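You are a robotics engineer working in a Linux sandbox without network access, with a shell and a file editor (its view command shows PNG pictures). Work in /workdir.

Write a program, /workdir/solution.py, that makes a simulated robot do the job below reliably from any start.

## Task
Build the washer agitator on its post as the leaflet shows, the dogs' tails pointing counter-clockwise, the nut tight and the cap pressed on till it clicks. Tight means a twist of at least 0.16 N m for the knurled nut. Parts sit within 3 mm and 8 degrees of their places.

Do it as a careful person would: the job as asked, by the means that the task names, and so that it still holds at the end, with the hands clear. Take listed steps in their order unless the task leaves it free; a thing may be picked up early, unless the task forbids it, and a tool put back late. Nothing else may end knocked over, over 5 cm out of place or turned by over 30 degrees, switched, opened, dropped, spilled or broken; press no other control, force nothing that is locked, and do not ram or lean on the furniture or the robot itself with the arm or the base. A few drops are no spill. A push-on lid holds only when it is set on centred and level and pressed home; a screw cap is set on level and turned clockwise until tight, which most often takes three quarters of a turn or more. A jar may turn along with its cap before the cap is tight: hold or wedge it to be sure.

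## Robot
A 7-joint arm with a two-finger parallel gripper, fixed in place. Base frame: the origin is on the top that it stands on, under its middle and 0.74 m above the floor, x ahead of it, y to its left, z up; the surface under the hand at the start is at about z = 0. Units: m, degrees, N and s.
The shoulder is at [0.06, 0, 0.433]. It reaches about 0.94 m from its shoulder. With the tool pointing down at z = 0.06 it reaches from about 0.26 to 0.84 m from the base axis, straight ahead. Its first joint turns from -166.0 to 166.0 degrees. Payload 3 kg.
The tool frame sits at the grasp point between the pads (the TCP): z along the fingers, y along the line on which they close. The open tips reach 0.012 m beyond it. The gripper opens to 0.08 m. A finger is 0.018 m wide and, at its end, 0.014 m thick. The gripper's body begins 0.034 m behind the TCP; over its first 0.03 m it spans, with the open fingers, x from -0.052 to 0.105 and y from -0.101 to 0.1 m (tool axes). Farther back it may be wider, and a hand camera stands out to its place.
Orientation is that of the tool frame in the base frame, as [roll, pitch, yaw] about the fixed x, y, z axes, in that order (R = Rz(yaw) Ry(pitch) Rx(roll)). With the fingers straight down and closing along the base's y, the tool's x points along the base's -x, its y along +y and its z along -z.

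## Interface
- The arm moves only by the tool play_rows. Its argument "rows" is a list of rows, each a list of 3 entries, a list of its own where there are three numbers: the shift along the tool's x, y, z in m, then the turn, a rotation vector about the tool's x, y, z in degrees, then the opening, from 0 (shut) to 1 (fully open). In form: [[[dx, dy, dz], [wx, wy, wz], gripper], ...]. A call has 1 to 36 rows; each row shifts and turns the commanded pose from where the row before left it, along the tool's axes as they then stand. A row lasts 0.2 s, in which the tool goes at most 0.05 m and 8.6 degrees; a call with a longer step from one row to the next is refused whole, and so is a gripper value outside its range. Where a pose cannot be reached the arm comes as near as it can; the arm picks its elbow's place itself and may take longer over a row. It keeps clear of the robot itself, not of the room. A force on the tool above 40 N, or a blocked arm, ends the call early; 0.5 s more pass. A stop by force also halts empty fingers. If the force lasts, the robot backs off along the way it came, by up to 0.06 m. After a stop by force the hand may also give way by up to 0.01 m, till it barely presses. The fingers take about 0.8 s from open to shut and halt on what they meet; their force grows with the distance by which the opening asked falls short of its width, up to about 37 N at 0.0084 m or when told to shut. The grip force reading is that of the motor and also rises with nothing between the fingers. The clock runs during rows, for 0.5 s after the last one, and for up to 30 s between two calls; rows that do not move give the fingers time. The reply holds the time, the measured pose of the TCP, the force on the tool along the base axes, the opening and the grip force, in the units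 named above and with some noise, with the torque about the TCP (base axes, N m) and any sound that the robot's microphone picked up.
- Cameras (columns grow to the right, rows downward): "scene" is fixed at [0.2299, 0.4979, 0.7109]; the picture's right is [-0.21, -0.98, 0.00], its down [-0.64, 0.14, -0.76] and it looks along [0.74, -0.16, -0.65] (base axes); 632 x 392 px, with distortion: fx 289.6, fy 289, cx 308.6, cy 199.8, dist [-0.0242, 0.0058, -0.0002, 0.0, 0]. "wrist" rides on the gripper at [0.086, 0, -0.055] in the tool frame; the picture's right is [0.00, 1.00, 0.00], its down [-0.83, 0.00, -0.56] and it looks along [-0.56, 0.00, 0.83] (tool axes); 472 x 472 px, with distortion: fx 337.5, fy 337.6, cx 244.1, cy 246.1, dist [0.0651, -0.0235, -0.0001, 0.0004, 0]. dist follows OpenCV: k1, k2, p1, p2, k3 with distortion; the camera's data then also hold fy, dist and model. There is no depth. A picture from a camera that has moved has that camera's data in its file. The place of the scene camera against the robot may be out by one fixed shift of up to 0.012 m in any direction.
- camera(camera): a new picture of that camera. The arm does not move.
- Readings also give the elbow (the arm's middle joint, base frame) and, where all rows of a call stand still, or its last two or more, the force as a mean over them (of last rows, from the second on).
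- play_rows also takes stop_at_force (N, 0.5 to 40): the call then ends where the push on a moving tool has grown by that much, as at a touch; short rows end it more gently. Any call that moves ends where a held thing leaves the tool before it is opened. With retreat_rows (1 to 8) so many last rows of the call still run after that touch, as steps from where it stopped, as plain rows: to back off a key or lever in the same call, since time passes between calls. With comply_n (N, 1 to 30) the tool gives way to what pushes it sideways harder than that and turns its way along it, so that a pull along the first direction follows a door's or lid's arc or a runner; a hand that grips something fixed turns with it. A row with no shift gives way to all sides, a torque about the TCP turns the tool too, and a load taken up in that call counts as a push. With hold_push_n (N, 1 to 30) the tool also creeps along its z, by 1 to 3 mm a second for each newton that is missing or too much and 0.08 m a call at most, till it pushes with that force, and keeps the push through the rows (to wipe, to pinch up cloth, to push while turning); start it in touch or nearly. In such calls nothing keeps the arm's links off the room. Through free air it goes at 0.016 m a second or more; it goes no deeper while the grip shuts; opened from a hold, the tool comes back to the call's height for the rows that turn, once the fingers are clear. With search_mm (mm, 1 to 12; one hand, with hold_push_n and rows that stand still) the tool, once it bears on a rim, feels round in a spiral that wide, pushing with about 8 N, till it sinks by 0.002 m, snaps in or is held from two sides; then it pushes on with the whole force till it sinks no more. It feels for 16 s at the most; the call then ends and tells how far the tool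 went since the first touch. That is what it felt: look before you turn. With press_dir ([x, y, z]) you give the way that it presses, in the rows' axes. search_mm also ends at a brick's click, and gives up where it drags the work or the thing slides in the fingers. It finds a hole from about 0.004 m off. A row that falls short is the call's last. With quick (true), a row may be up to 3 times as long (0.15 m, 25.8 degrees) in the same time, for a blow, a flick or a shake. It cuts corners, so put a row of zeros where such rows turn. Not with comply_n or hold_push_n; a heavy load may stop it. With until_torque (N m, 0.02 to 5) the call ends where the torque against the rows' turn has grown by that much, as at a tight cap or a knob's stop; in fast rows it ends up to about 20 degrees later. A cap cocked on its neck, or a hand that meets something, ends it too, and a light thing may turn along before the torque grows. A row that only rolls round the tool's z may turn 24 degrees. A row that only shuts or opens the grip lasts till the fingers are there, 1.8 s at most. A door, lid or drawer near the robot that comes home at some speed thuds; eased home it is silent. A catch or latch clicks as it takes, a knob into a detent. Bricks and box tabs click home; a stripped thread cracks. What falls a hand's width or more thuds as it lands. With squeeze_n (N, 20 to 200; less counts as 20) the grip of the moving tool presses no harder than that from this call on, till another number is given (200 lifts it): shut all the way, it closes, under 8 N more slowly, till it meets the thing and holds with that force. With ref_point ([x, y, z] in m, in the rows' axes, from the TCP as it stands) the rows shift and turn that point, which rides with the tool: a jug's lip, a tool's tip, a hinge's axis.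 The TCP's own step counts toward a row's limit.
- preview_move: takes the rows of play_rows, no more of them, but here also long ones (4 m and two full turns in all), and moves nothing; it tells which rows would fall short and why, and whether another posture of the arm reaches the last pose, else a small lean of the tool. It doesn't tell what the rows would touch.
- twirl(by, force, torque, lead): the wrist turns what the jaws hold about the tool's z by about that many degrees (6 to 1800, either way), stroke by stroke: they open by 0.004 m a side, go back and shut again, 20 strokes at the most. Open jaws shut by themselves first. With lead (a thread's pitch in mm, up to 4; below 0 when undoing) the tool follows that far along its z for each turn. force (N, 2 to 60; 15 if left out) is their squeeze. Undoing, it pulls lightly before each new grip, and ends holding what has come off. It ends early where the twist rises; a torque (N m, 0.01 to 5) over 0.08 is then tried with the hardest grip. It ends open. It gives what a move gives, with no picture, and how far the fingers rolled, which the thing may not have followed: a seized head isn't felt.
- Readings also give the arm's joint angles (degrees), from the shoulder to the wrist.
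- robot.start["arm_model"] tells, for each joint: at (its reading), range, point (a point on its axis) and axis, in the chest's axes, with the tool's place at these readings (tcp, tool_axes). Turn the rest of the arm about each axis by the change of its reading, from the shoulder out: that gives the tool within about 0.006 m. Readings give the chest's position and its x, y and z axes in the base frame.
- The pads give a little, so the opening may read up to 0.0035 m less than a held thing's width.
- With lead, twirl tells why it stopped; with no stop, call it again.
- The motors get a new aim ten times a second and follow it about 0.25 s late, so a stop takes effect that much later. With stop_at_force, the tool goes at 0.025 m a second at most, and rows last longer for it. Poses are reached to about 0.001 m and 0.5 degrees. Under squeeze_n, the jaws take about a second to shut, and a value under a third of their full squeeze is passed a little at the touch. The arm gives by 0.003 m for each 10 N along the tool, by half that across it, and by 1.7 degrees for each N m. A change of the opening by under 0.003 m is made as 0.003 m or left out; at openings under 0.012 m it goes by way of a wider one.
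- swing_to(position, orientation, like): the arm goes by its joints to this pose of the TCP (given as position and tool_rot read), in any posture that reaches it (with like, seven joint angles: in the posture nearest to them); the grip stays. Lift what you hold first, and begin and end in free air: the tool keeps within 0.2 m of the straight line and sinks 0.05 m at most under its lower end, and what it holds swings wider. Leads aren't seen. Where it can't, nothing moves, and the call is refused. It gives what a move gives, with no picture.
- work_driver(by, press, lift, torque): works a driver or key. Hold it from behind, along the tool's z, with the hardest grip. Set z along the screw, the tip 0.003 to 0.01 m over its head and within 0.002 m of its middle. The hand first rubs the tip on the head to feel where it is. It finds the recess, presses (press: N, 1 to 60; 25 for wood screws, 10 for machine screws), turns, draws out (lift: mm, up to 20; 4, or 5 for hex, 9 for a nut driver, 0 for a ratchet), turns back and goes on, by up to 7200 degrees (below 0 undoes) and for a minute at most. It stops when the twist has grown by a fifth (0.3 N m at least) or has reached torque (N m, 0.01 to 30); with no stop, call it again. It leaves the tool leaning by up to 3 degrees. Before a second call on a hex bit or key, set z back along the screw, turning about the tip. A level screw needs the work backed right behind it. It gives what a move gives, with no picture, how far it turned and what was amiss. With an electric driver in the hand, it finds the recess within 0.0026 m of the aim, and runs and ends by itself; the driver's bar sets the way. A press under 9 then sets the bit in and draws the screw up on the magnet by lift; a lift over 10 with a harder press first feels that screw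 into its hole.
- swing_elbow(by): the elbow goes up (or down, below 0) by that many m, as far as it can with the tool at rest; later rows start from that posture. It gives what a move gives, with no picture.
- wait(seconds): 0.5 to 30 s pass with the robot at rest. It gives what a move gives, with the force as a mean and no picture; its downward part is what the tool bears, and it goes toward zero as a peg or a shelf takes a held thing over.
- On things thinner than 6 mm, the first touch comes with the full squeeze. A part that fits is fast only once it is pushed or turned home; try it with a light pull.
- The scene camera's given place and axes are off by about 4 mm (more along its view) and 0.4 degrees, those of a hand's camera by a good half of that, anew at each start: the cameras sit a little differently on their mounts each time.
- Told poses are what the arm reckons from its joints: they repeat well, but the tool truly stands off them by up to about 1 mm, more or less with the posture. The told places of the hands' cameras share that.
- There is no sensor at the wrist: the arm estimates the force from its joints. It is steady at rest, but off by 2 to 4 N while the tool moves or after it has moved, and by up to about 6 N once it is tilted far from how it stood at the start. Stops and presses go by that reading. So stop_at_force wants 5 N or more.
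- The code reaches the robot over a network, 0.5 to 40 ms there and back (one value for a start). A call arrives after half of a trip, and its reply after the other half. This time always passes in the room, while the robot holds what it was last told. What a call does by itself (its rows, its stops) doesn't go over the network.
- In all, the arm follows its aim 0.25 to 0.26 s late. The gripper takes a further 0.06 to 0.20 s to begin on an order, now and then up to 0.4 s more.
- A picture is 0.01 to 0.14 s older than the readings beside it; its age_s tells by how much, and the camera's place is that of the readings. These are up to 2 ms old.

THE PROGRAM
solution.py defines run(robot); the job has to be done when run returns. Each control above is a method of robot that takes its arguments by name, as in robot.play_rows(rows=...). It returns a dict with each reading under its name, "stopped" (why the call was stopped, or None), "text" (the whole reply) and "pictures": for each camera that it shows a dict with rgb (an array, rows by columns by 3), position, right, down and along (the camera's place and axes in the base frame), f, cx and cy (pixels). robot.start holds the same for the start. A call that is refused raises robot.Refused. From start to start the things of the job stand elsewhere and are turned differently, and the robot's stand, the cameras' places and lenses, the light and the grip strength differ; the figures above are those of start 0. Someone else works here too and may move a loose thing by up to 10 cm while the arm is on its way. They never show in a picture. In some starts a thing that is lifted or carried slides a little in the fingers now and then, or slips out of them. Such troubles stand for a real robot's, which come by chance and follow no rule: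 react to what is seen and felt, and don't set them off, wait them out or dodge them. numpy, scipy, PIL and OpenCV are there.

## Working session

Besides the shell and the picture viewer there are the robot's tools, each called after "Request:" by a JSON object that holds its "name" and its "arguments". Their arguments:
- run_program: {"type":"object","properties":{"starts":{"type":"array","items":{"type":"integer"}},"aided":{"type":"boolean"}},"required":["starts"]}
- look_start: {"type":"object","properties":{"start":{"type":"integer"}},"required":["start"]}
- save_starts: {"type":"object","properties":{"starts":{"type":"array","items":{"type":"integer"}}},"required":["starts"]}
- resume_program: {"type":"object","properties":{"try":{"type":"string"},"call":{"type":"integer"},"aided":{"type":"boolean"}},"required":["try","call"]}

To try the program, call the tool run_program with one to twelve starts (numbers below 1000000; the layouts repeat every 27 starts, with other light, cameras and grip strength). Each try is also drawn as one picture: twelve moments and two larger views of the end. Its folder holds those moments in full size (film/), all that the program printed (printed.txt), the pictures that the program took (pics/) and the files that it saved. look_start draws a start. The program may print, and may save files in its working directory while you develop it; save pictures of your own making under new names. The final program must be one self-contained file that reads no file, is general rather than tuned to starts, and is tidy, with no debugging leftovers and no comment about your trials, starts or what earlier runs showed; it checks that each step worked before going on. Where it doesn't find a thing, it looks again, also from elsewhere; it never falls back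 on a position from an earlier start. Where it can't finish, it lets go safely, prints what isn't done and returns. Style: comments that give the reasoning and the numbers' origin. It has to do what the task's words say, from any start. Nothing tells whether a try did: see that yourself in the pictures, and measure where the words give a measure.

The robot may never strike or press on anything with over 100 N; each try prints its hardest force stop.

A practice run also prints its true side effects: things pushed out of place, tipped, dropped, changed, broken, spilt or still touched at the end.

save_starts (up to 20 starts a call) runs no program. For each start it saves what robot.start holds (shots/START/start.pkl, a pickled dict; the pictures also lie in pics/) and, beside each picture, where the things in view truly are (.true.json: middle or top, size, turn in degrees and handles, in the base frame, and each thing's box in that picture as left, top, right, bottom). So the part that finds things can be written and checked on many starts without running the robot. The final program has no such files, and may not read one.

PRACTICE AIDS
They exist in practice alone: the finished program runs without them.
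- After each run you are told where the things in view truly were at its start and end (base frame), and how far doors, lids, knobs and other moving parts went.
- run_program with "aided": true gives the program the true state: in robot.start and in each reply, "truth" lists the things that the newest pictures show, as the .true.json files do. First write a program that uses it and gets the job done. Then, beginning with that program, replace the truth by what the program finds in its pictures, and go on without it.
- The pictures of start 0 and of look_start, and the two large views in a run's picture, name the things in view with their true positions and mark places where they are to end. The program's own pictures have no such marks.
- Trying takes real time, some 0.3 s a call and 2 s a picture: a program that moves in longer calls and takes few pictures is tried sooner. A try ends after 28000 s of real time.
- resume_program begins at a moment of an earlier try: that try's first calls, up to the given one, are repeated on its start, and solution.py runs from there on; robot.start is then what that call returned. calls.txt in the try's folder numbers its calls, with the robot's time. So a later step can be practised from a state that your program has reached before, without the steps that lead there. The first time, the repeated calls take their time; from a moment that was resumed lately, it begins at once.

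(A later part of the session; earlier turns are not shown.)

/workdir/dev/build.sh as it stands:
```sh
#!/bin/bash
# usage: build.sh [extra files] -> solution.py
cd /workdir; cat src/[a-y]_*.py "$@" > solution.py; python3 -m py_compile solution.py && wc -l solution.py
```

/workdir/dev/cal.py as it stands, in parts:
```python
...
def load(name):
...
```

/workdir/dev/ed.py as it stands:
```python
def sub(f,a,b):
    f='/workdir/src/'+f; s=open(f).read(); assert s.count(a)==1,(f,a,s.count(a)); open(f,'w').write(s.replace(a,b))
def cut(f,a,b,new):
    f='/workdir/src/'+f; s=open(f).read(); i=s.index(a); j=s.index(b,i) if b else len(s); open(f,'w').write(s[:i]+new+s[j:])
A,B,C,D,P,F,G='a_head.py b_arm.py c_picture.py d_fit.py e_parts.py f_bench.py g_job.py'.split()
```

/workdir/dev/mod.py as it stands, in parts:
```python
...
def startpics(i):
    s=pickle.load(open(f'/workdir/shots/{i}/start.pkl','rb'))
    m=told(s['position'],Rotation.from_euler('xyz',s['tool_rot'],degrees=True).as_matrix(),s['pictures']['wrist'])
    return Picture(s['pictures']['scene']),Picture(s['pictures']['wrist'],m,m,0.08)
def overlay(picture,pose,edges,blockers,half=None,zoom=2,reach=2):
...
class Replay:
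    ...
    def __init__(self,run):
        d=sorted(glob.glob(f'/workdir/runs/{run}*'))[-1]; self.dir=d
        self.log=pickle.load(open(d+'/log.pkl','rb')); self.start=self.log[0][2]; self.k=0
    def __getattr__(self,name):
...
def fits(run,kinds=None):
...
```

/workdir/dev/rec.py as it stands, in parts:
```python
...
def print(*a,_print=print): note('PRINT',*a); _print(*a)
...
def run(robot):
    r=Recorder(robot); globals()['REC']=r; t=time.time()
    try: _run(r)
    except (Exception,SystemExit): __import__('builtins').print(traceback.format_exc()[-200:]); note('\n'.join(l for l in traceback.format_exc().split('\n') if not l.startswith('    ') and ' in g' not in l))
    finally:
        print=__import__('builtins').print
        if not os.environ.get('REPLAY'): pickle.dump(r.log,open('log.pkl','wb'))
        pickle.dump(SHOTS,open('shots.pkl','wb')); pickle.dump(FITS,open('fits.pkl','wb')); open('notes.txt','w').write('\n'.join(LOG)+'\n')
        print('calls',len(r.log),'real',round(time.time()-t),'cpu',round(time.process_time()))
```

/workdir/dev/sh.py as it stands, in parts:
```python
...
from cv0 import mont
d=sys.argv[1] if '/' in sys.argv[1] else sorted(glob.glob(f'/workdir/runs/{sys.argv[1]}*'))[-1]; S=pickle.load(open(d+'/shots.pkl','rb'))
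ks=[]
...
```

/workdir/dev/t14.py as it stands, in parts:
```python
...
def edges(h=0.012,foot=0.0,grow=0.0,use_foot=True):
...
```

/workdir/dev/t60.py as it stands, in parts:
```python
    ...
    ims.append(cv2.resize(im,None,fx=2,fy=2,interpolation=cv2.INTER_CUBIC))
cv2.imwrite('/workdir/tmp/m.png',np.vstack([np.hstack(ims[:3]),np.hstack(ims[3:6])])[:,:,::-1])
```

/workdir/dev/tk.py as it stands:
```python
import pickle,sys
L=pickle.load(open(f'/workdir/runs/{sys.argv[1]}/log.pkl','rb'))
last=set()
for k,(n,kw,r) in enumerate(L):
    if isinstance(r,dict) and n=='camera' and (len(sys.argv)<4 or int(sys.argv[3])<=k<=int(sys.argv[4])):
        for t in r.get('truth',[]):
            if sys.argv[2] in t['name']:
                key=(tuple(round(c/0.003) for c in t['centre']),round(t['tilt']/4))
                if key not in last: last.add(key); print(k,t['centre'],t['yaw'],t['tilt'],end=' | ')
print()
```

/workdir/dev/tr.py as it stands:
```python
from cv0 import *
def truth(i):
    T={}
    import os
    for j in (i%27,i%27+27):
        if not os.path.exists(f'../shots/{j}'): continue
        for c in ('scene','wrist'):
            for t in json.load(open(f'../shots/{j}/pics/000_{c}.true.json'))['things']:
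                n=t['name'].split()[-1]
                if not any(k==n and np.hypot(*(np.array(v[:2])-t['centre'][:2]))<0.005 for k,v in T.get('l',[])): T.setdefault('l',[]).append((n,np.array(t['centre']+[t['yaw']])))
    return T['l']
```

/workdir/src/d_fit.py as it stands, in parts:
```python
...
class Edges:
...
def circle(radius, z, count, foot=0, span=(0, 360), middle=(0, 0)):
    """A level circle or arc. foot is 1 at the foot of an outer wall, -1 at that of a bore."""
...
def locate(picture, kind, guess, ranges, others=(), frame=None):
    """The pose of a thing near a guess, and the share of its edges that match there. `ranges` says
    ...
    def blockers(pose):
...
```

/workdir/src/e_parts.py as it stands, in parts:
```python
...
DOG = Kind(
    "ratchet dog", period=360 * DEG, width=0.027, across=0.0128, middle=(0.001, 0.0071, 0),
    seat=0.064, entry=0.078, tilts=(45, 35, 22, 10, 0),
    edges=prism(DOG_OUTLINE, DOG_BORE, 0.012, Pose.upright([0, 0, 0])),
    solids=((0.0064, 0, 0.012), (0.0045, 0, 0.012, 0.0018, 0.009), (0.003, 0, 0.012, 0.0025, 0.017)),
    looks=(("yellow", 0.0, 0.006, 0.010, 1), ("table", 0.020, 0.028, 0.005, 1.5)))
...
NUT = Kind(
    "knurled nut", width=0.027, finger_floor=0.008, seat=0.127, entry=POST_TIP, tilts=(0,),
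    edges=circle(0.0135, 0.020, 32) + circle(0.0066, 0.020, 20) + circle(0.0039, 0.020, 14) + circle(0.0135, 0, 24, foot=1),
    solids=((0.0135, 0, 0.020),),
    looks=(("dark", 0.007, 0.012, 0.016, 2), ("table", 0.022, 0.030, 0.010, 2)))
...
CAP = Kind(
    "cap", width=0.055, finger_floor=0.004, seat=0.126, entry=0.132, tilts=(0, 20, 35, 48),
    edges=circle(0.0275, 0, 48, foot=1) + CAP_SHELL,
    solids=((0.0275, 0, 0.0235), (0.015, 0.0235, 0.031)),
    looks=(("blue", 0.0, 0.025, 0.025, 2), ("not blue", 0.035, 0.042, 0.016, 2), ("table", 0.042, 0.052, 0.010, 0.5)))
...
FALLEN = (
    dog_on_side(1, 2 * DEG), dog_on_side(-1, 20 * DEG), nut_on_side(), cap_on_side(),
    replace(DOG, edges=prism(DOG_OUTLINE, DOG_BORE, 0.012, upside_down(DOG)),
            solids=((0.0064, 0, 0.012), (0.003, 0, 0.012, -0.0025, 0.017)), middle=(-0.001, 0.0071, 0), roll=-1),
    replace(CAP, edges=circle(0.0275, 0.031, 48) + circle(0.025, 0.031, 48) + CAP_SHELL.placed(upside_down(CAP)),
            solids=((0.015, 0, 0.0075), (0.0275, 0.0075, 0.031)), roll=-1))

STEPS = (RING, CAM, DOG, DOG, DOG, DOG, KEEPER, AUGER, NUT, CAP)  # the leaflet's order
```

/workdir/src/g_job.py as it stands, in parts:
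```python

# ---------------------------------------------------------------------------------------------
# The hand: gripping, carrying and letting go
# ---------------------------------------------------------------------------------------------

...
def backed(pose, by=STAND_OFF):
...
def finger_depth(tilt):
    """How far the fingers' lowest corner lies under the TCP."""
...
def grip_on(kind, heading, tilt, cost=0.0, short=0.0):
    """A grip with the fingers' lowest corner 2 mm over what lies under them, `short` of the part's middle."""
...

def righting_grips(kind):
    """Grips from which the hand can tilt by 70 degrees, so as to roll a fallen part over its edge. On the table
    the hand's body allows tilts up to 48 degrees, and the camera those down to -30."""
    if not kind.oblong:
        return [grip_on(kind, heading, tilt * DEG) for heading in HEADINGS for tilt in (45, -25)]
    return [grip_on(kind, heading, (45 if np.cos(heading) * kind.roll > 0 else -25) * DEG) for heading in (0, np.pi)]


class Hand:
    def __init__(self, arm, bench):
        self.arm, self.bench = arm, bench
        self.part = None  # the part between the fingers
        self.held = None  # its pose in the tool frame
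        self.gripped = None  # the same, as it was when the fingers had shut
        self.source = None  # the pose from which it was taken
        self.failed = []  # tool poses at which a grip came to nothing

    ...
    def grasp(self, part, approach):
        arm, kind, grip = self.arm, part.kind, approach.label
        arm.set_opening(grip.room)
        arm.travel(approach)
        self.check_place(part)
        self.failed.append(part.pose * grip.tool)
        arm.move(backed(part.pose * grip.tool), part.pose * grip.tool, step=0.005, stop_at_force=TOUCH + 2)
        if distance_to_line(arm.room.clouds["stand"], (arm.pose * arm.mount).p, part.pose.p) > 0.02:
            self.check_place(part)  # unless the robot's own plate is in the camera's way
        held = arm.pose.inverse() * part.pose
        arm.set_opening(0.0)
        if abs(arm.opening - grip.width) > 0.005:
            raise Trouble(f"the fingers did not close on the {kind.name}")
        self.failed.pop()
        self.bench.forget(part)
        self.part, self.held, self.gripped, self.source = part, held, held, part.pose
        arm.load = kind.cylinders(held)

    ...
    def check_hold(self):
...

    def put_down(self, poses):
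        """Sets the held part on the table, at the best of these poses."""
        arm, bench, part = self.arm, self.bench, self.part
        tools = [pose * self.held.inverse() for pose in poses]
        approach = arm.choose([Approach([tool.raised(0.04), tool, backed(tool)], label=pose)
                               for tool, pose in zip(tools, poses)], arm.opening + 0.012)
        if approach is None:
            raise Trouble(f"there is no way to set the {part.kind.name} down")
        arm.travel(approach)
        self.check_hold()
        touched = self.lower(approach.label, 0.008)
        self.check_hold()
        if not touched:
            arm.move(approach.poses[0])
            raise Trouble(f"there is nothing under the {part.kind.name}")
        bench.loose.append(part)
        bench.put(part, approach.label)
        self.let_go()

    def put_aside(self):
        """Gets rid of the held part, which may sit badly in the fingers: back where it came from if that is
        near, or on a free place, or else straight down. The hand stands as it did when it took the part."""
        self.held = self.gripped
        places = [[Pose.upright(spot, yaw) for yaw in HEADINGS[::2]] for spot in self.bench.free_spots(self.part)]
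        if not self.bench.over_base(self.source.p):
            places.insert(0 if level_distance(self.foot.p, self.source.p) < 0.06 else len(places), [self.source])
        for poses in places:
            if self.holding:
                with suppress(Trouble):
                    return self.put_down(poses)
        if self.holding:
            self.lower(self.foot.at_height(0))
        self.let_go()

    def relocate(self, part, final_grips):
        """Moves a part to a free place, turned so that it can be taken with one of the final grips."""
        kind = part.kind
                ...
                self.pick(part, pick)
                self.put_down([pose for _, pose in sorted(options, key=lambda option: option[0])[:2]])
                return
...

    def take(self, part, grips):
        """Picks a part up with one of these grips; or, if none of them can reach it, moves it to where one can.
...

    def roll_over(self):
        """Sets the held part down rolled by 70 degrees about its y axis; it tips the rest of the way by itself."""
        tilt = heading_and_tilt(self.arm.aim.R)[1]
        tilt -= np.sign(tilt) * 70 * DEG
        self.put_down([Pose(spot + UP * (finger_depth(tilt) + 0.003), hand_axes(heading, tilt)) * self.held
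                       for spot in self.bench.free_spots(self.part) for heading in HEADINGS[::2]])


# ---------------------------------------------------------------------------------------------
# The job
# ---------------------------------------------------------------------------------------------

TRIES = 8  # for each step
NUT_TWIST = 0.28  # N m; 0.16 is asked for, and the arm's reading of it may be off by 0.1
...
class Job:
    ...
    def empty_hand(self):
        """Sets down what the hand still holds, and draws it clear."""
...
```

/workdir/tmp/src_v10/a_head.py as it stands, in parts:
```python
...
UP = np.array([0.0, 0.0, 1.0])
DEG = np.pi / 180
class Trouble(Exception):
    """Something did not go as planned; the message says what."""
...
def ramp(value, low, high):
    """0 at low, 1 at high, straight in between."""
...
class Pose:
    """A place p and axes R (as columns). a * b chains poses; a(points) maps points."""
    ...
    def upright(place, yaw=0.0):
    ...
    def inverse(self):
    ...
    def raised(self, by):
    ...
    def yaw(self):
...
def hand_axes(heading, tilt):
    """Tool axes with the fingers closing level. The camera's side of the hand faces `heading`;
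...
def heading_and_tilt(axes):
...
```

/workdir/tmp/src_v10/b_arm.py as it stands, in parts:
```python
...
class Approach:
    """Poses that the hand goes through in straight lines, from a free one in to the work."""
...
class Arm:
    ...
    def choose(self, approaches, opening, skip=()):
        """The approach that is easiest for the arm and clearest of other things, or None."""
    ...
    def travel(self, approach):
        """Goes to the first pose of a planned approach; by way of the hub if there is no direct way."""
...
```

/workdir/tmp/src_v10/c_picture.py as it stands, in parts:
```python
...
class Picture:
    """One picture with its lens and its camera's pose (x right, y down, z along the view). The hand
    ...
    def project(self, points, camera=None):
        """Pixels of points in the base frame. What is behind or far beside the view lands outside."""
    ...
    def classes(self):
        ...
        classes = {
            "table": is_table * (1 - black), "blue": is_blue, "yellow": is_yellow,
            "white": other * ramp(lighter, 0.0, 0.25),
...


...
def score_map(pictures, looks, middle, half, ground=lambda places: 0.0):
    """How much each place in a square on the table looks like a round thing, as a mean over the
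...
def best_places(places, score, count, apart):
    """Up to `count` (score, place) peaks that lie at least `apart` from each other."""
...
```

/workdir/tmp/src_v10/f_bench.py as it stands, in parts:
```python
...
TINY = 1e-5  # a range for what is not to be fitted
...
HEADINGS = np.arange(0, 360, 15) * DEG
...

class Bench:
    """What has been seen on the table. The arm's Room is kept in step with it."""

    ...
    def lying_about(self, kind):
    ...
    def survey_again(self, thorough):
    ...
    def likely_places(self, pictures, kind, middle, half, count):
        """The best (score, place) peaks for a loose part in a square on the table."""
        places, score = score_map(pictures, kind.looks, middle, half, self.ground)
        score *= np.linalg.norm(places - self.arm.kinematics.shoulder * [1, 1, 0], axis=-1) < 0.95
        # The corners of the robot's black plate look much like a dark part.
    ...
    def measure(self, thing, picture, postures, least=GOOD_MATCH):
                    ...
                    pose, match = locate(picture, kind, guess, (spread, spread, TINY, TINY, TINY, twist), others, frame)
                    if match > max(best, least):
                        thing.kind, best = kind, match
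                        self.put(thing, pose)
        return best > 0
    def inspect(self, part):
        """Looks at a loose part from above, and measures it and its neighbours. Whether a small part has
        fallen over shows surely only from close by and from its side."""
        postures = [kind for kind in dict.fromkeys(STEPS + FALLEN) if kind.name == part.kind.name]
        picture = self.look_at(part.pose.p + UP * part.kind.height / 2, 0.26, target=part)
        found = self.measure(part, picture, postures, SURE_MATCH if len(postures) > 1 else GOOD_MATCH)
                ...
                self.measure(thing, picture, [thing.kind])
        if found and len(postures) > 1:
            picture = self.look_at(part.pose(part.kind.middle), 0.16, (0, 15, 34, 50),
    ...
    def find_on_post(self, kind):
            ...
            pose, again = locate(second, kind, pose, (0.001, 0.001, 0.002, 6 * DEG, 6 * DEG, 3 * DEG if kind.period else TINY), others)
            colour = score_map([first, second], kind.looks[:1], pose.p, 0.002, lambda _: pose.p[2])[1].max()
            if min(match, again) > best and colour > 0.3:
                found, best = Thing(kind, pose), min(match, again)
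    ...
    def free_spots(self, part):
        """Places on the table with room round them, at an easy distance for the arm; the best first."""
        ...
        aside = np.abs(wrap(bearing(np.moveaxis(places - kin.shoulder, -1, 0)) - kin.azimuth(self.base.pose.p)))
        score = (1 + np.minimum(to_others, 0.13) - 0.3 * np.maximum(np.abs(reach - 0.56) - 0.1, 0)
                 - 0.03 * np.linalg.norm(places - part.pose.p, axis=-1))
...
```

```bash
cd /workdir/dev; python3 tk.py 047_start140 cap | cut -c1-1500; python3 tk.py 047_start141 cap| cut -c1-1500;  python3 tk.py 047_start140 nut | cut -c1-1000; n=$(grep -n "^roll_over" ../runs/047_start141/notes.txt | head -1 | cut -d: -f1); tail -n +$n ../runs/047_start141/notes.txt | cut -c1-150 | head -14; grep -n "postures" ../runs/047_start140/notes.txt | cut -c1-170
```

```text
3 [0.723, -0.45, 0.016] 167.0 0 | 36 [0.709, -0.443, 0.064] 167.0 0 | 45 [0.339, -0.416, 0.028] -146.0 90 | 
3 [0.369, -0.083, 0.016] 15.0 0 | 35 [0.396, -0.074, 0.056] 15.0 0 | 42 [0.617, 0.152, -0.724] -93.0 180 | 
3 [0.579, -0.408, 0.01] -73.0 0 | 142 [0.565, -0.433, 0.05] -73.0 0 | 151 [0.707, -0.481, 0.014] 60.0 90 | 165 [0.696, -0.474, 0.064] 59.0 90 | 174 [0.638, -0.496, 0.014] 149.0 90 | 184 [0.646, -0.481, 0.063] 149.0 90 | 193 [0.631, -0.485, 0.01] 178.0 180 | 
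roll_over
put_down 
  #36 swing 0  t66.3 p[408.7 -4.9 58.1] F[-2.3, 0.1, 0.3] o53.6 g28.0 [-3, 32, 2, 143, -3, 30, -179] 
  #37 play_ 12 {'stop_at_force': 6} t68.5 p[409.1 -4.6 32.5] F[-1.7, -0.2, 1.9] o53.6 g28.2  stopped in row 8: TOUCH
  #38 play_ 1  t69.5 p[408.4 -5.0 33.0] F[-1.7, -0.2, 2.3] o63.6 g0.1  
  #39 play_ 8  t71.6 p[438.1 -4.3 95.8] F[-2.5, -0.8, 0.7] o63.6 g0.0  heard: thud, thud
  #40 play_ 1  t72.5 p[438.1 -4.3 95.8] F[-2.2, -0.8, 1.2] o79.6 g0.1  
  #41 swing 0  t77.6 p[432.7 -3.7 185.8] F[-3.6, -0.2, 1.3] o79.6 g0.0 [2, 16, -2, 137, 0, 61, -1] 
  #43 swing 0  t79.4 p[408.9 -4.3 95.6] F[-1.5, -0.3, 1.6] o79.6 g0.0 [-1, 23, 0, 152, 0, 21, 0] 
inspect cap
  #45 swing 0  t81.3 p[432.8 -3.9 191.0] F[-3.0, 0.7, 1.3] o79.6 g0.0 [0, 16, 0, 137, 0, 61, 0] 
 L19 #46 cap m0.15 p[391.5 44.6 0.4] yaw-0.0 lean0.0 d[25.0 23.8 0.0] r[-0.  0. -0.] postures 0.15 0.00 0.08
 L20 #46 ed nut m0.88 p[436.3 -122.9 0.4] yaw-0.0 lean0.0 d[0.4 0.9 0.0] r[-0.  0. -0.]
TROUBLE in inspect: the cap is not where it was
30: L13 #24 cap m1.00 p[723.2 -450.7 0.0] yaw0.0 lean0.0 d[-0.2 -0.1 0.0] r[-0. -0.  0.] postures 1.00 0.67 0.46
32: L14 #26 cap m0.76 p[723.1 -451.0 0.0] yaw-0.0 lean0.0 d[-0.3 0.1 0.0] r[-0.  0. -0.] postures 0.76 0.37 0.43
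60: L19 #49 cap m0.86 p[336.9 -413.3 0.0] yaw-56.4 lean0.0 d[-1.5 2.6 0.0] r[ -0.   -0.  -11.4] postures 0.31 0.86 0.37
65: L23 #51 cap m0.48 p[348.0 -436.1 0.0] yaw-0.0 lean0.0 d[-3.3 2.2 0.0] r[ 0. -0. -0.] postures 0.48 0.41 0.40
91: L25 #76 cap m0.74 p[336.8 -413.5 0.0] yaw-56.6 lean0.0 d[-1.5 1.8 0.0] r[ -0.   -0.  -11.6] postures 0.18 0.74 0.25
96: L29 #78 cap m0.52 p[348.2 -436.2 0.0] yaw0.0 lean0.0 d[-2.5 1.2 0.0] r[ 0. -0.  0.] postures 0.52 0.37 0.42
122: L31 #103 cap m0.69 p[336.8 -412.8 0.0] yaw-56.7 lean0.0 d[-1.3 2.0 -0.0] r[  0.    0.  -11.7] postures 0.27 0.69 0.27
127: L35 #105 cap m0.50 p[348.1 -436.3 0.0] yaw0.0 lean0.0 d[-2.8 1.8 0.0] r[ 0. -0.  0.] postures 0.50 0.49 0.33
155: L37 #132 ed nut m0.80 p[578.3 -408.8 0.0] yaw-0.0 lean0.0 d[-1.0 -0.2 0.0] r[-0. -0. -0.] postures 0.80 0.75
158: L39 #134 ed nut m0.96 p[578.4 -408.7 0.0] yaw-0.0 lean0.0 d[0.8 1.5 0.0] r[-0.  0. -0.] postures 0.96 0.60
183: L43 #155 ed nut m0.89 p[706.6 -481.5 0.0] yaw148.2 lean0.0 d[-1.0 -1.0 0.0] r[ 0.  -0.  13.2] postures 0.56 0.89
185: L44 #157 ed nut m0.76 p[706.4 -481.6 0.0] yaw149.0 lean0.0 d[-0.2 0.1 0.0] r[-0. -0. 14.] postures 0.46 0.76
208: L48 #174 ed nut m0.86 p[638.5 -496.7 0.0] yaw58.5 lean0.0 d[-0.4 -1.2 0.0] r[ 0.  -0.  13.5] postures 0.49 0.86
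210: L49 #176 ed nut m0.78 p[637.5 -496.5 0.0] yaw-121.7 lean0.0 d[-1.4 -3.6 0.0] r[ 0.  -0.  13.3] postures 0.52 0.78
```

```bash
cd /workdir/dev; cat > t62.py <<'E'
from mod import *
import sys
L=pickle.load(open(sorted(glob.glob(f'/workdir/runs/{sys.argv[1]}*'))[-1]+'/log.pkl','rb')); ims=[]
for a in sys.argv[2:]:
    k,name=a.split(':'); k=int(k)
    while L[k][0]!='camera': k+=1
    r=L[k][2]; p=Picture(r['pictures']['wrist']); t=[t for t in r['truth'] if name in t['name']][0]
    c=p.project(np.array(t['centre'])); h=int(max(t['size'])*p.focal[0]/np.linalg.norm(p.camera.p-t['centre'])*1.9)
    im=cv2.resize(cv2.getRectSubPix(p.rgb.astype(np.uint8),(h,h),tuple(map(float,c))),(300,300),interpolation=cv2.INTER_CUBIC)
    im=(255*(im/255)**0.7).astype(np.uint8)
    cv2.putText(im,f"#{k} t{t['tilt']}",(4,18),0,0.6,(255,0,255),2); ims.append(im)
while len(ims)%4: ims.append(ims[0]*0)
cv2.imwrite('/workdir/tmp/m.png',np.vstack([np.hstack(ims[i:i+4]) for i in range(0,len(ims),4)])[:,:,::-1])
E
python3 t62.py 047_start140 132:nut 134:nut 193:nut 194:nut 155:nut 157:nut 174:nut 176:nut 45:cap 47:cap 49:cap 51:cap; grep -n -B12 "nothing under" ../runs/045_start137/notes.txt | cut -c1-170 | head -16
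```

```text
237-  #170 play_ 18 {'stop_at_force': 8} t258.1 p[215.0 264.4 16.7] F[0.6, -0.4, -0.3] o45.0 g0.1  
238- L87 #171 et dog m0.98 p[214.9 265.2 -0.2] yaw-136.8 lean0.0 d[-0.2 0.2 0.0] r[ 0.   0.  -1.1]
239-  #172 play_ 1  t259.3 p[215.1 264.5 16.8] F[0.8, -0.2, 0.6] o11.2 g21.4  
240-  #173 play_ 7  t261.2 p[237.3 251.3 58.3] F[-0.5, 0.1, -2.4] o11.2 g21.4  
241- L88 #174 et dog m0.38 p[234.6 252.8 41.1] yaw-115.2 lean2.9 d[2.6 0.7 -0.3] r[-0.  -2.9 21.2]
242- L89 #174 et dog m0.78 p[234.3 253.1 30.6] yaw-111.5 lean1.1 d[3.0 0.6 -1.8] r[ 0.  -1.1 24.9]
243-put_down 
244-  #175 swing 0  t263.3 p[237.0 251.2 179.8] F[-0.8, 1.2, -0.8] o11.2 g20.9 [38, 6, 2, 159, 57, 48, 20] 
245-  #176 swing 0  t266.3 p[560.9 4.0 179.8] F[0.7, -0.7, -2.4] o11.2 g21.4 [-1, 37, 0, 103, 5, 80, 5] 
246-  #177 swing 0  t268.2 p[560.5 3.1 67.4] F[1.9, 0.5, -1.4] o11.2 g21.6 [-2, 51, 0, 98, 5, 71, 4] 
247-  #178 play_ 12 {'stop_at_force': 6} t271.1 p[560.7 3.1 18.7] F[1.5, -0.2, -0.1] o11.2 g21.2  
248-  #179 play_ 5  t272.7 p[560.8 3.2 66.8] F[0.0, 0.5, -0.7] o11.2 g20.3  
249:TROUBLE in put_down: there is nothing under the ratchet dog
250:TROUBLE in relocate: there is nothing under the ratchet dog
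251:TROUBLE in install: there is nothing under the ratchet dog
252:PRINT Fitting the ratchet dog: there is nothing under the ratchet dog.
```

View /workdir/tmp/m.png

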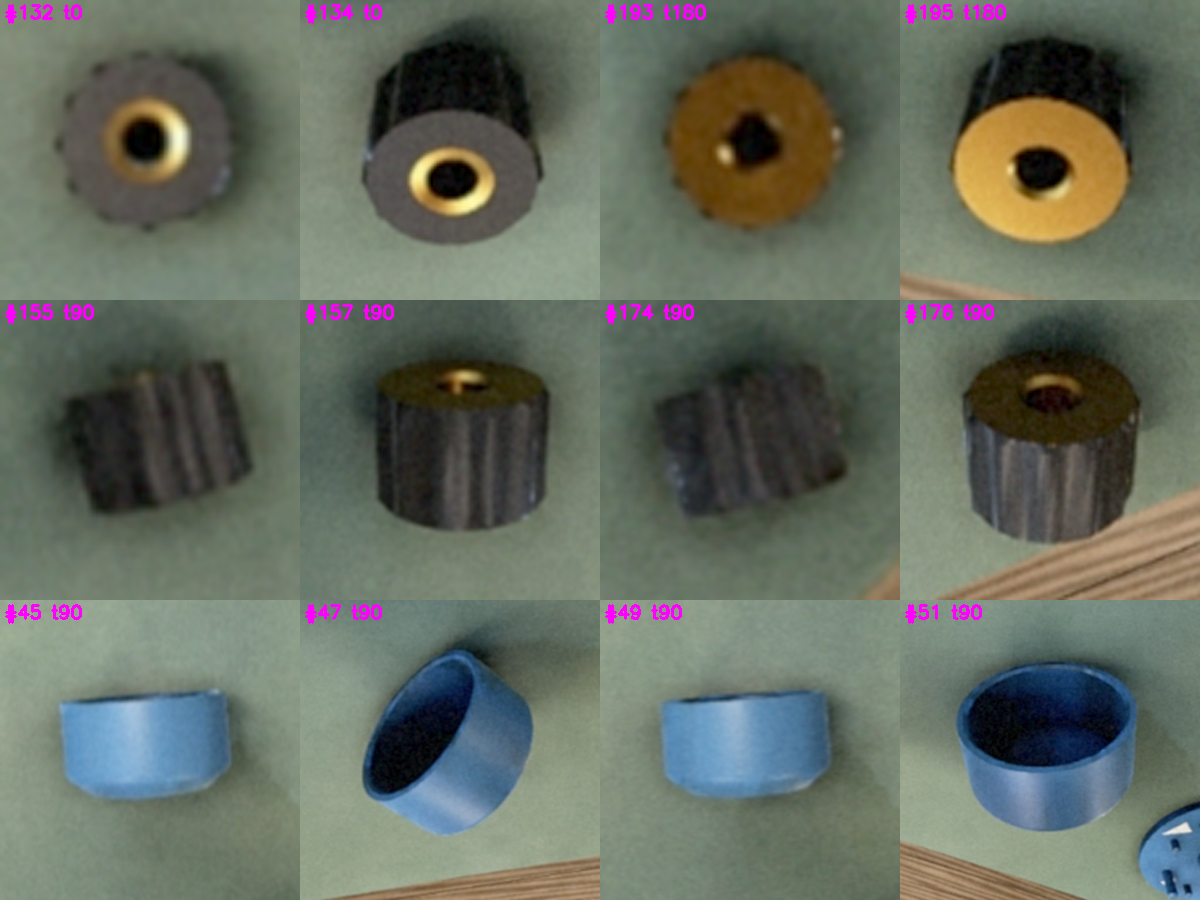

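```bash
cd /workdir/dev; cat > e52.py <<'E'
from ed import *
sub(C,'''"table": is_table * (1 - black), "blue": is_blue, "yellow": is_yellow,''','''"table": is_table * (1 - black), "blue": is_blue, "yellow": is_yellow, "brass": ramp(warmer, 0.5, 0.9),''')
sub(P,'''    replace(CAP, edges=circle(0.0275, 0.031, 48)''','''    replace(NUT, edges=circle(0.0135, 0.020, 32) + circle(0.005, 0.020, 20) + circle(0.0135, 0, 24, foot=1),
            looks=(("brass", 0.007, 0.012, 0.020, 2), NUT.looks[1]), finger_floor=0.003, roll=-1),
    replace(CAP, edges=circle(0.0275, 0.031, 48)''')
sub(P,'''(0.0275, 0.0075, 0.031)), roll=-1))''','''(0.0275, 0.0075, 0.031)), finger_floor=0.009, roll=-1))''')
sub(P,'''NUT, CAP)  # the leaflet's order
''','''NUT, CAP)  # the leaflet's order


def postures_of(kind):
    return [other for other in dict.fromkeys(STEPS + FALLEN) if other.name == kind.name]
''')
sub(F,'''        places, score = score_map(pictures, kind.looks, middle, half, self.ground)
''','''        maps = [score_map(pictures, looks, middle, half, self.ground) for looks in {other.looks for other in postures_of(kind)}]
        places, score = maps[0][0], np.max([score for _, score in maps], axis=0)
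''')
sub(F,'''                    if match > max(best, least):
                        thing.kind, best = kind, match
''','''                    merit = match + 0.5 * colour_share([picture], kind, pose)  # a nut's two ends differ most in colour
                    if match > least and merit > best:
                        thing.kind, best = kind, merit
''')
sub(F,'''class Bench:''','''def colour_share(pictures, kind, pose):
    """How well a thing's top has its own colour, from 0 to 1."""
    return score_map(pictures, kind.looks[:1], pose.p, 0.002, lambda _: pose.p[2])[1].max()


class Bench:''')
sub(F,'''            colour = score_map([first, second], kind.looks[:1], pose.p, 0.002, lambda _: pose.p[2])[1].max()
            if min(match, again) > best and colour > 0.3:''','''            if min(match, again) > best and colour_share([first, second], kind, pose) > 0.3:''')
sub(F,'''        postures = [kind for kind in dict.fromkeys(STEPS + FALLEN) if kind.name == part.kind.name]
''','''        postures = postures_of(part.kind)
''')
sub(F,'''        if found and len(postures) > 1:''','''        if found and postures[0] in (DOG, NUT):''')
cut(G,'def righting_grips(kind):','class Hand:','''def righting_grips(kind):
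    """Grips from which the hand can tilt far, so as to roll a fallen part over its edge. At the table, the hand's
    body allows tilts up to 48 degrees and the camera those down to -30; at a cap's height, 8 degrees more."""
    return [grip_on(kind, heading, tilt * DEG, cost) for heading in ((0, np.pi) if kind.oblong else HEADINGS)
            for tilt, cost in ((54, 0), (-36, 0), (45, 3), (-25, 3))
            if not kind.oblong or tilt * np.cos(heading) * kind.roll > 0]


''')
cut(G,'    def roll_over(self):','\n\n# ------','''    def roll_over(self):
        """Sets the held part down rolled about its y axis: by a quarter turn if the hand has the room, since
        a cap that falls on its side may roll away; or else by so much that it tips the rest of the way."""
        tilt, spots = heading_and_tilt(self.arm.aim.R)[1], self.bench.free_spots(self.part)
        for angle in (90, 80, 70):
            rolled = tilt - np.sign(tilt) * angle * DEG
            lowest = (Pose(np.zeros(3), hand_axes(0, rolled)) * self.held)(self.part.kind.edges.points)[:, 2].min()
            lift = UP * max(finger_depth(rolled) + 0.003, -lowest)
            approach = self.plan_put([Pose(spot + lift, hand_axes(heading, rolled)) * self.held for spot in spots for heading in HEADINGS[::2]])
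            if approach:
                break
        self.put_down(approach)
''')
cut(G,'    def put_down(self, poses):','        arm.travel(approach)\n        self.check_hold()','''    def plan_put(self, poses):
        """The best way to set the held part on the table at one of these poses, or None."""
        tools = [pose * self.held.inverse() for pose in poses]
        return self.arm.choose([Approach([tool.raised(0.04), tool, backed(tool)], label=pose)
                                for tool, pose in zip(tools, poses)], self.arm.opening + 0.012)

    def put_down(self, approach):
        arm, bench, part = self.arm, self.bench, self.part
        if approach is None:
            raise Trouble(f"there is no way to set the {part.kind.name} down")
''')
sub(G,'''return self.put_down(poses)''','''return self.put_down(self.plan_put(poses))''')
sub(G,'''self.put_down([pose for _, pose in sorted(options, key=lambda option: option[0])[:2]])''','''self.put_down(self.plan_put([pose for _, pose in sorted(options, key=lambda option: option[0])[:2]]))''')
sub(F,'''        score = (1 + np.minimum(to_others, 0.13) - 0.3''','''        score = (1 + np.minimum(to_others, 0.13) + 0.5 * np.minimum(to_edge, 0.10) - 0.3''')
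E
python3 e52.py; cat > x_cap.py <<'E'


_sv=Bench.survey
JOB=[]
_ji=Job.__init__
def ji(self,robot): _ji(self,robot); JOB.append(self)
Job.__init__=ji
def tip(job,part,way):
    for _ in range(3):
        job.bench.inspect(part)
        print('posture',part.kind.name,postures_of(part.kind).index(part.kind),end='; ')
        k=replace(part.kind,roll=way)
        if part.kind is CAP: k=replace(k,finger_floor=0.007)
        if job.hand.take(part,righting_grips(k)):
            job.hand.roll_over(); return
def sv(self):
    _sv(self); job=JOB[0]
    for kind,way in ((CAP,1),(CAP,1),(CAP,-1),(CAP,-1),(NUT,1),(NUT,1),(NUT,-1),(NUT,-1)):
        if not self.lying_about(kind): continue
        try: tip(job,self.lying_about(kind)[0],way)
        except Trouble as t: print('setup',t); job.empty_hand(); self.survey_again(False)
    self.survey_again(False)
    raise SystemExit
Bench.survey=sv
E
sed -i 's/def print(\*a,_print=print): note(.PRINT.,\*a); _print(\*a)/def print(*a,_print=print,**k): note("PRINT",*a); _print(*a,**k)/; s/except (Exception,SystemExit): __import__/except SystemExit: pass\n    except Exception: __import__/' rec.py; ./build.sh dev/rec.py dev/x_cap.py
```

```text
1955 solution.py
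```

Request:
{"name": "run_program", "arguments": {"starts": [140,141,142,143], "aided": true}}

```text
start 140: the program ran to its end; ended at 330 s after 197 calls; force stops 0; side effects: none; picture: runs/048_start140/film.png
truly, at the start (base frame, m): bearing ring middle [0.303, -0.128, 0.005], turned 56.0 degrees; ratchet cam middle [0.461, -0.457, 0.017], turned 57.0 degrees; ratchet dog middle [0.045, -0.275, 0.006], turned 128.0 degrees; ratchet dog middle [0.146, -0.32, 0.006], turned -120.0 degrees; ratchet dog middle [0.227, -0.434, 0.006], turned 76.0 degrees; ratchet dog middle [0.247, -0.372, 0.006], turned 46.0 degrees; dog keeper middle [0.336, -0.291, 0.008], turned 102.0 degrees; spiral auger middle [0.717, -0.279, 0.041], turned -35.0 degrees; knurled nut middle [0.579, -0.408, 0.01], turned -73.0 degrees; agitator cap middle [0.723, -0.45, 0.016], turned 167.0 degrees
truly, at the end (base frame, m): bearing ring middle [0.303, -0.128, 0.005], turned 56.0 degrees; ratchet cam middle [0.461, -0.457, 0.017], turned 57.0 degrees; ratchet dog middle [0.045, -0.275, 0.006], turned 128.0 degrees; ratchet dog middle [0.146, -0.32, 0.006], turned -120.0 degrees; ratchet dog middle [0.227, -0.434, 0.006], turned 76.0 degrees; ratchet dog middle [0.247, -0.372, 0.006], turned 46.0 degrees; dog keeper middle [0.336, -0.291, 0.008], turned 102.0 degrees; spiral auger middle [0.717, -0.279, 0.041], turned -35.0 degrees; agitator cap middle [0.36, -0.411, 0.028], turned 30.0 degrees
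posture cap 0; posture cap 1; posture cap 1; posture cap 2; setup the cap is not where it was
posture knurled nut 0; posture knurled nut 1; posture knurled nut 0; posture knurled nut 1; calls 198 real 240 cpu 45

start 141: the program ran to its end; ended at 381 s after 222 calls; force stops 0; side effects: none; picture: runs/048_start141/film.png
truly, at the start (base frame, m): bearing ring middle [0.735, -0.353, 0.005], turned -93.0 degrees; ratchet cam middle [0.601, -0.288, 0.017], turned 42.0 degrees; ratchet dog middle [0.619, -0.601, 0.006], turned -66.0 degrees; ratchet dog middle [0.581, -0.398, 0.006], turned -160.0 degrees; ratchet dog middle [0.522, -0.233, 0.006], turned -139.0 degrees; ratchet dog middle [0.492, -0.459, 0.006], turned -82.0 degrees; dog keeper middle [0.63, -0.466, 0.008], turned 54.0 degrees; spiral auger middle [0.295, -0.238, 0.041], turned 37.0 degrees; knurled nut middle [0.437, -0.123, 0.01], turned 105.0 degrees; agitator cap middle [0.369, -0.083, 0.016], turned 15.0 degrees
truly, at the end (base frame, m): bearing ring middle [0.735, -0.353, 0.005], turned -93.0 degrees; ratchet cam middle [0.601, -0.288, 0.017], turned 42.0 degrees; ratchet dog middle [0.619, -0.601, 0.006], turned -66.0 degrees; ratchet dog middle [0.581, -0.398, 0.006], turned -160.0 degrees; ratchet dog middle [0.522, -0.233, 0.006], turned -139.0 degrees; ratchet dog middle [0.492, -0.459, 0.006], turned -82.0 degrees; dog keeper middle [0.63, -0.466, 0.008], turned 54.0 degrees; spiral auger middle [0.295, -0.238, 0.041], turned 37.0 degrees; knurled nut middle [0.417, -0.005, 0.014], turned -90.0 degrees; agitator cap middle [0.518, -0.564, 0.016], turned 161.0 degrees; leaflet middle [0.283, -0.582, 0.133], turned 129.0 degrees
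posture cap 0; posture cap 1; posture cap 1; posture cap 2; posture cap 1; posture cap 1; posture knurled nut 0; posture knurled nut 1; setup the fingers did not close on the knurled nut
posture knurled nut 1; posture knurled nut 0; calls 223 real 272 cpu 48

start 142: the program ran to its end; ended at 376 s after 227 calls; force stops 0; side effects: none; picture: runs/048_start142/film.png
truly, at the start (base frame, m): bearing ring middle [0.377, 0.156, 0.005], turned 81.0 degrees; ratchet cam middle [0.617, 0.027, 0.017], turned 21.0 degrees; ratchet dog middle [0.625, -0.104, 0.006], turned -145.0 degrees; ratchet dog middle [0.439, 0.187, 0.006], turned -9.0 degrees; ratchet dog middle [0.883, -0.064, 0.006], turned 36.0 degrees; ratchet dog middle [0.698, 0.076, 0.006], turned -169.0 degrees; dog keeper middle [0.784, 0.084, 0.008], turned -151.0 degrees; spiral auger middle [0.473, -0.152, 0.041], turned 177.0 degrees; knurled nut middle [0.343, 0.069, 0.01], turned -137.0 degrees; agitator cap middle [0.259, -0.015, 0.016], turned -29.0 degrees
truly, at the end (base frame, m): bearing ring middle [0.377, 0.156, 0.005], turned 81.0 degrees; ratchet cam middle [0.617, 0.027, 0.017], turned 21.0 degrees; ratchet dog middle [0.625, -0.104, 0.006], turned -145.0 degrees; ratchet dog middle [0.439, 0.187, 0.006], turned -9.0 degrees; ratchet dog middle [0.698, 0.076, 0.006], turned -169.0 degrees; dog keeper middle [0.784, 0.084, 0.008], turned -151.0 degrees; spiral auger middle [0.473, -0.152, 0.041], turned 177.0 degrees; knurled nut middle [0.708, -0.175, 0.01], turned -90.0 degrees; agitator cap middle [0.527, 0.179, 0.016], turned 175.0 degrees
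posture cap 0; posture cap 1; posture cap 2; posture cap 1; setup a move was cut short (the held thing left the tool; the commanded pose is now the measured one)
posture knurled nut 0; posture knurled nut 1; posture knurled nut 1; posture knurled nut 2; posture knurled nut 1; posture knurled nut 1; calls 228 real 267 cpu 48

start 143: the program ran to its end; ended at 343 s after 206 calls; force stops 0; side effects: none; picture: runs/048_start143/film.png
truly, at the start (base frame, m): bearing ring middle [0.344, 0.327, 0.005], turned -139.0 degrees; ratchet cam middle [0.345, 0.77, 0.017], turned -80.0 degrees; ratchet dog middle [0.422, 0.697, 0.006], turned 174.0 degrees; ratchet dog middle [0.304, 0.588, 0.006], turned -147.0 degrees; ratchet dog middle [0.384, 0.462, 0.006], turned 59.0 degrees; ratchet dog middle [0.269, 0.621, 0.006], turned -162.0 degrees; dog keeper middle [0.489, 0.487, 0.008], turned -38.0 degrees; spiral auger middle [0.05, 0.305, 0.041], turned -47.0 degrees; knurled nut middle [0.012, 0.435, 0.01], turned 33.0 degrees; agitator cap middle [0.102, 0.473, 0.016], turned -82.0 degrees
truly, at the end (base frame, m): bearing ring middle [0.344, 0.327, 0.005], turned -139.0 degrees; ratchet cam middle [0.345, 0.77, 0.017], turned -80.0 degrees; ratchet dog middle [0.422, 0.697, 0.006], turned 174.0 degrees; ratchet dog middle [0.304, 0.588, 0.006], turned -147.0 degrees; ratchet dog middle [0.384, 0.462, 0.006], turned 59.0 degrees; ratchet dog middle [0.269, 0.621, 0.006], turned -162.0 degrees; dog keeper middle [0.489, 0.487, 0.008], turned -38.0 degrees; spiral auger middle [0.05, 0.305, 0.041], turned -47.0 degrees; knurled nut middle [0.406, 0.588, 0.014], turned 58.0 degrees; agitator cap middle [0.081, 0.564, 0.016], turned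 21.0 degrees; leaflet middle [0.439, 0.177, 0.133], turned -132.0 degrees
posture cap 0; posture cap 1; posture cap 2; posture cap 1; posture knurled nut 0; posture knurled nut 1; posture knurled nut 1; posture knurled nut 2; posture knurled nut 1; setup the knurled nut can't be made out in the hand
calls 207 real 246 cpu 47
```

```bash
cd /workdir/dev; cat > t63.py <<'E'
import pickle,sys,glob,re
for d in sorted(glob.glob(f'/workdir/runs/{sys.argv[1]}*')):
    L=pickle.load(open(d+'/log.pkl','rb')); print('==',d[-12:]); out=[]
    for l in open(d+'/notes.txt'):
        m=re.match(r' L(\d+) #(\d+) +(.*?) m(\S+) p\[(.*?)\] yaw(\S+).*postures (.*)',l)
        if m:
            k=int(m.group(2)); t=[t for t in L[k][2]['truth'] if m.group(3)[-3:] in t['name']]
            out.append(f"[#{k} {m.group(3)[-3:]} {m.group(7)} y{float(m.group(6)):.0f} T{t[0]['tilt'] if t else '-'}/{t[0]['yaw'] if t else '-'}]")
        elif 'grip cost' in l: out.append('g'+l.split()[-1])
        elif l.startswith(('roll_over','relocate')): out.append(l.strip()[:5].upper())
        elif l.startswith('PRINT setup'): out.append(l.strip()[12:50])
        elif "stop_at_force': 6" in l: out.append('z'+re.search(r'p\[\S+ \S+ (\S+)\]',l).group(1)+'\n')
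    print(' '+' '.join(out))
E
python3 t63.py 048
```

```text
== 048_start140
 [#24 cap 1.00 0.53 0.45 y-0 T0/167.0] g54 ROLL_ z27.5
 [#41 cap 0.30 0.77 0.31 y-60 T90/30.0] RELOC g35 z28.2
 [#56 cap 0.33 0.81 0.40 y32 T90/120.0] g54 ROLL_ z20.4
 [#73 cap 0.73 0.60 0.99 y0 T180/-34.0] g54 ROLL_ z28.7
 [#90 cap 0.46 0.48 0.39 y-64 T90/30.0] the cap is not where it was [#108 nut 0.86 0.66 0.57 y-0 T0/-73.0] [#110 nut 0.85 0.56 0.61 y0 T0/-73.0] g54 ROLL_ z17.9
 [#129 nut 0.61 0.82 0.52 y59 T90/61.0] [#131 nut 0.43 0.76 0.50 y-31 T90/61.0] g-25 ROLL_ z16.5
 [#148 nut 0.78 0.54 0.58 y-0 T0/-90.0] [#150 nut 0.89 0.55 0.68 y-0 T0/-90.0] g54 ROLL_ z17.5
 [#167 nut 0.62 0.81 0.48 y-31 T90/60.0] [#169 nut 0.48 0.81 0.63 y150 T90/60.0] g-25 ROLL_ z16.1

== 048_start141
 [#25 cap 1.00 0.56 0.48 y-0 T0/15.0] g54 ROLL_ z28.2
 [#42 cap 0.35 0.87 0.24 y-0 T90/-90.0] RELOC g35 z28.0
 [#59 cap 0.37 0.69 0.28 y66 T90/-30.0] g-25 ROLL_ z21.0
 [#74 cap 0.71 0.58 0.91 y-0 T180/23.0] g54 ROLL_ z27.1
 [#91 cap 0.35 0.77 0.32 y-30 T90/-120.0] RELOC g-0 z25.0
 [#106 cap 0.25 0.66 0.26 y56 T90/-31.0] g54 ROLL_ z16.0
 [#123 nut 0.85 0.54 0.49 y-0 T0/105.0] [#125 nut 0.99 0.53 0.66 y-0 T0/105.0] g54 ROLL_ z17.8
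 [#144 nut 0.52 0.89 0.59 y149 T90/-120.0] [#146 nut 0.46 0.75 0.51 y58 T90/-120.0] g45 the fingers did not close on the knurl [#171 nut 0.56 0.96 0.48 y141 T90/-128.0] [#173 nut 0.57 0.84 0.52 y-39 T90/-128.0] g45 ROLL_ z18.8
 [#190 nut 0.88 0.43 0.61 y-0 T0/120.0] [#192 nut 0.93 0.53 0.59 y-0 T0/120.0] g54 ROLL_ z17.1

== 048_start142
 [#25 cap 1.00 0.68 0.48 y-0 T0/-29.0] g54 ROLL_ z28.2
 [#43 cap 0.26 0.88 0.27 y1 T90/90.0] g54 ROLL_ z21.5
 [#60 cap 0.85 0.63 0.98 y-0 T180/8.0] g54 ROLL_ z29.8
 [#77 cap 0.36 0.77 0.33 y179 T90/-90.0] g54 ROLL_ a move was cut short (the held thing l [#106 nut 0.82 0.46 0.54 y-0 T0/-137.0] [#108 nut 0.93 0.38 0.51 y-0 T0/-137.0] g54 ROLL_ z18.6
 [#125 nut 0.43 0.86 0.58 y-0 T90/90.0] [#127 nut 0.40 0.81 0.43 y-180 T90/90.0] RELOC g0 z17.5
 [#142 nut 0.43 0.96 0.48 y90 T90/-1.0] [#144 nut 0.29 0.87 0.31 y89 T90/-1.0] g-25 ROLL_ z15.5
 [#161 nut 0.63 0.65 0.90 y0 T180/-63.0] [#163 nut 0.61 0.39 0.95 y-0 T180/-63.0] g-25 ROLL_ z20.6
 [#180 nut 0.55 0.93 0.62 y59 T90/-30.0] [#182 nut 0.43 0.76 0.49 y-120 T90/-30.0] RELOC g-0 z17.3
 [#197 nut 0.48 0.96 0.57 y60 T90/-30.0] [#199 nut 0.45 0.78 0.52 y-120 T90/-30.0] g-25 ROLL_ z16.1

== 048_start143
 [#25 cap 1.00 0.59 0.34 y0 T0/-82.0] g54 ROLL_ z28.5
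 [#42 cap 0.34 1.00 0.32 y90 T90/-180.0] g-25 ROLL_ z19.1
 [#59 cap 0.79 0.62 0.99 y-0 T180/-159.0] g54 ROLL_ z28.0
 [#76 cap 0.44 0.68 0.46 y-90 T90/0.0] g-25 ROLL_ z20.3
 [#93 nut 0.88 0.46 0.58 y-0 T0/33.0] [#95 nut 0.98 0.52 0.64 y-0 T0/33.0] g54 ROLL_ z18.6
 [#112 nut 0.54 0.96 0.49 y60 T90/-30.0] [#114 nut 0.39 0.81 0.51 y-120 T90/-30.0] RELOC g0 z17.3
 [#129 nut 0.50 0.96 0.42 y0 T90/-90.0] [#131 nut 0.49 0.83 0.52 y-180 T90/-90.0] g-25 ROLL_ z16.5
 [#146 nut 0.61 0.57 0.96 y-0 T180/-156.0] [#148 nut 0.62 0.50 0.92 y-0 T180/-156.0] g-25 ROLL_ z20.0
 [#165 nut 0.40 0.89 0.50 y147 T90/58.0] [#167 nut 0.44 0.85 0.50 y149 T90/58.0] g45 the knurled nut can't be made out in t z20.8
```

```bash
cd /workdir/dev; cat > t64.py <<'E'
from mod import *
import sys
SIDE=postures_of(CAP)[1]; ims=[]
for run in ('048_start140','048_start141','048_start142','048_start143','047_start140'):
  for f in fits(run,['cap']):
    t=[t for t in f['truth'] if 'cap' in t['name']]
    if f['who']!='bench_measure' or not t or t[0]['tilt']!=90: continue
    p=f['picture']; c=np.array(t[0]['centre'])*[1,1,0]
    (v,place),=best_places(*score_map([p],CAP.looks,c,0.025),1,0.03)
    res=[locate(p,SIDE,Pose.upright(c,y*DEG)*Pose.upright([-0.0035,0,0]),(0.005,0.005,TINY,TINY,TINY,25*DEG)) for y in range(0,360,45)]
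    pose,m=max(res,key=lambda r:r[1])
    print(run[-3:],f['k'],round(f['match'],2),round(m,2),'score',round(v,2),'colour centre in part frame',(pose.inverse()(place)*1000).round(1),'true centre',(pose.inverse()(c)*1000).round(1))
    ims.append(cv2.resize(overlay(p,pose,SIDE.edges,SIDE.blockers(pose),half=70,zoom=2),(280,280)))
while len(ims)%5: ims.append(ims[0]*0)
cv2.imwrite('/workdir/tmp/m.png',np.vstack([np.hstack(ims[i:i+5]) for i in range(0,len(ims),5)])[:,:,::-1])
E
python3 t64.py
```

```text
140 41 0.77 0.77 score 0.63 colour centre in part frame [ 3.5 -0.3 -0. ] true centre [ 3.4  0.  -0. ]
140 56 0.81 0.8 score 0.65 colour centre in part frame [3.4 0.3 0. ] true centre [4.7 0.1 0. ]
140 90 0.48 0.78 score 0.68 colour centre in part frame [ 2.  -1.4  0. ] true centre [ 5.1 -0.3  0. ]
141 42 0.87 0.88 score 0.65 colour centre in part frame [ 2.8 -0.3  0. ] true centre [3.5 0.8 0. ]
141 59 0.69 0.8 score 0.67 colour centre in part frame [ 2.6 -0.6 -0. ] true centre [ 4.2 -0.2 -0. ]
141 91 0.77 0.77 score 0.73 colour centre in part frame [ 1.3 -0.2 -0. ] true centre [ 3.8 -0.2 -0. ]
141 106 0.66 0.66 score 0.67 colour centre in part frame [ 3.1 -0.9  0. ] true centre [ 4.8 -0.2  0. ]
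142 43 0.88 0.97 score 0.64 colour centre in part frame [ 3.5 -0.4  0. ] true centre [ 4.  -0.6  0. ]
142 77 0.77 0.8 score 0.64 colour centre in part frame [1.9 1.  0. ] true centre [3.7 0.9 0. ]
143 42 1.0 1.0 score 0.68 colour centre in part frame [ 2.9 -0.4  0. ] true centre [ 3.1 -0.   0. ]
143 76 0.68 0.72 score 0.65 colour centre in part frame [2.7 0.4 0. ] true centre [4.3 0.4 0. ]
140 49 0.86 0.9 score 0.67 colour centre in part frame [ 3.7 -0.4 -0. ] true centre [ 3.4  0.4 -0. ]
140 51 0.48 0.64 score 0.39 colour centre in part frame [28.3 -2.5 -0. ] true centre [ 2.7  0.4 -0. ]
140 76 0.74 0.74 score 0.66 colour centre in part frame [ 2.3  0.3 -0. ] true centre [ 3.3  0.5 -0. ]
140 78 0.52 0.7 score 0.39 colour centre in part frame [28. -2.  0.] true centre [2.6 0.4 0. ]
140 103 0.69 0.7 score 0.65 colour centre in part frame [2.7 0.  0. ] true centre [4.  0.1 0. ]
140 105 0.5 0.67 score 0.39 colour centre in part frame [28.5 -2.5 -0. ] true centre [ 3.   0.5 -0. ]
```

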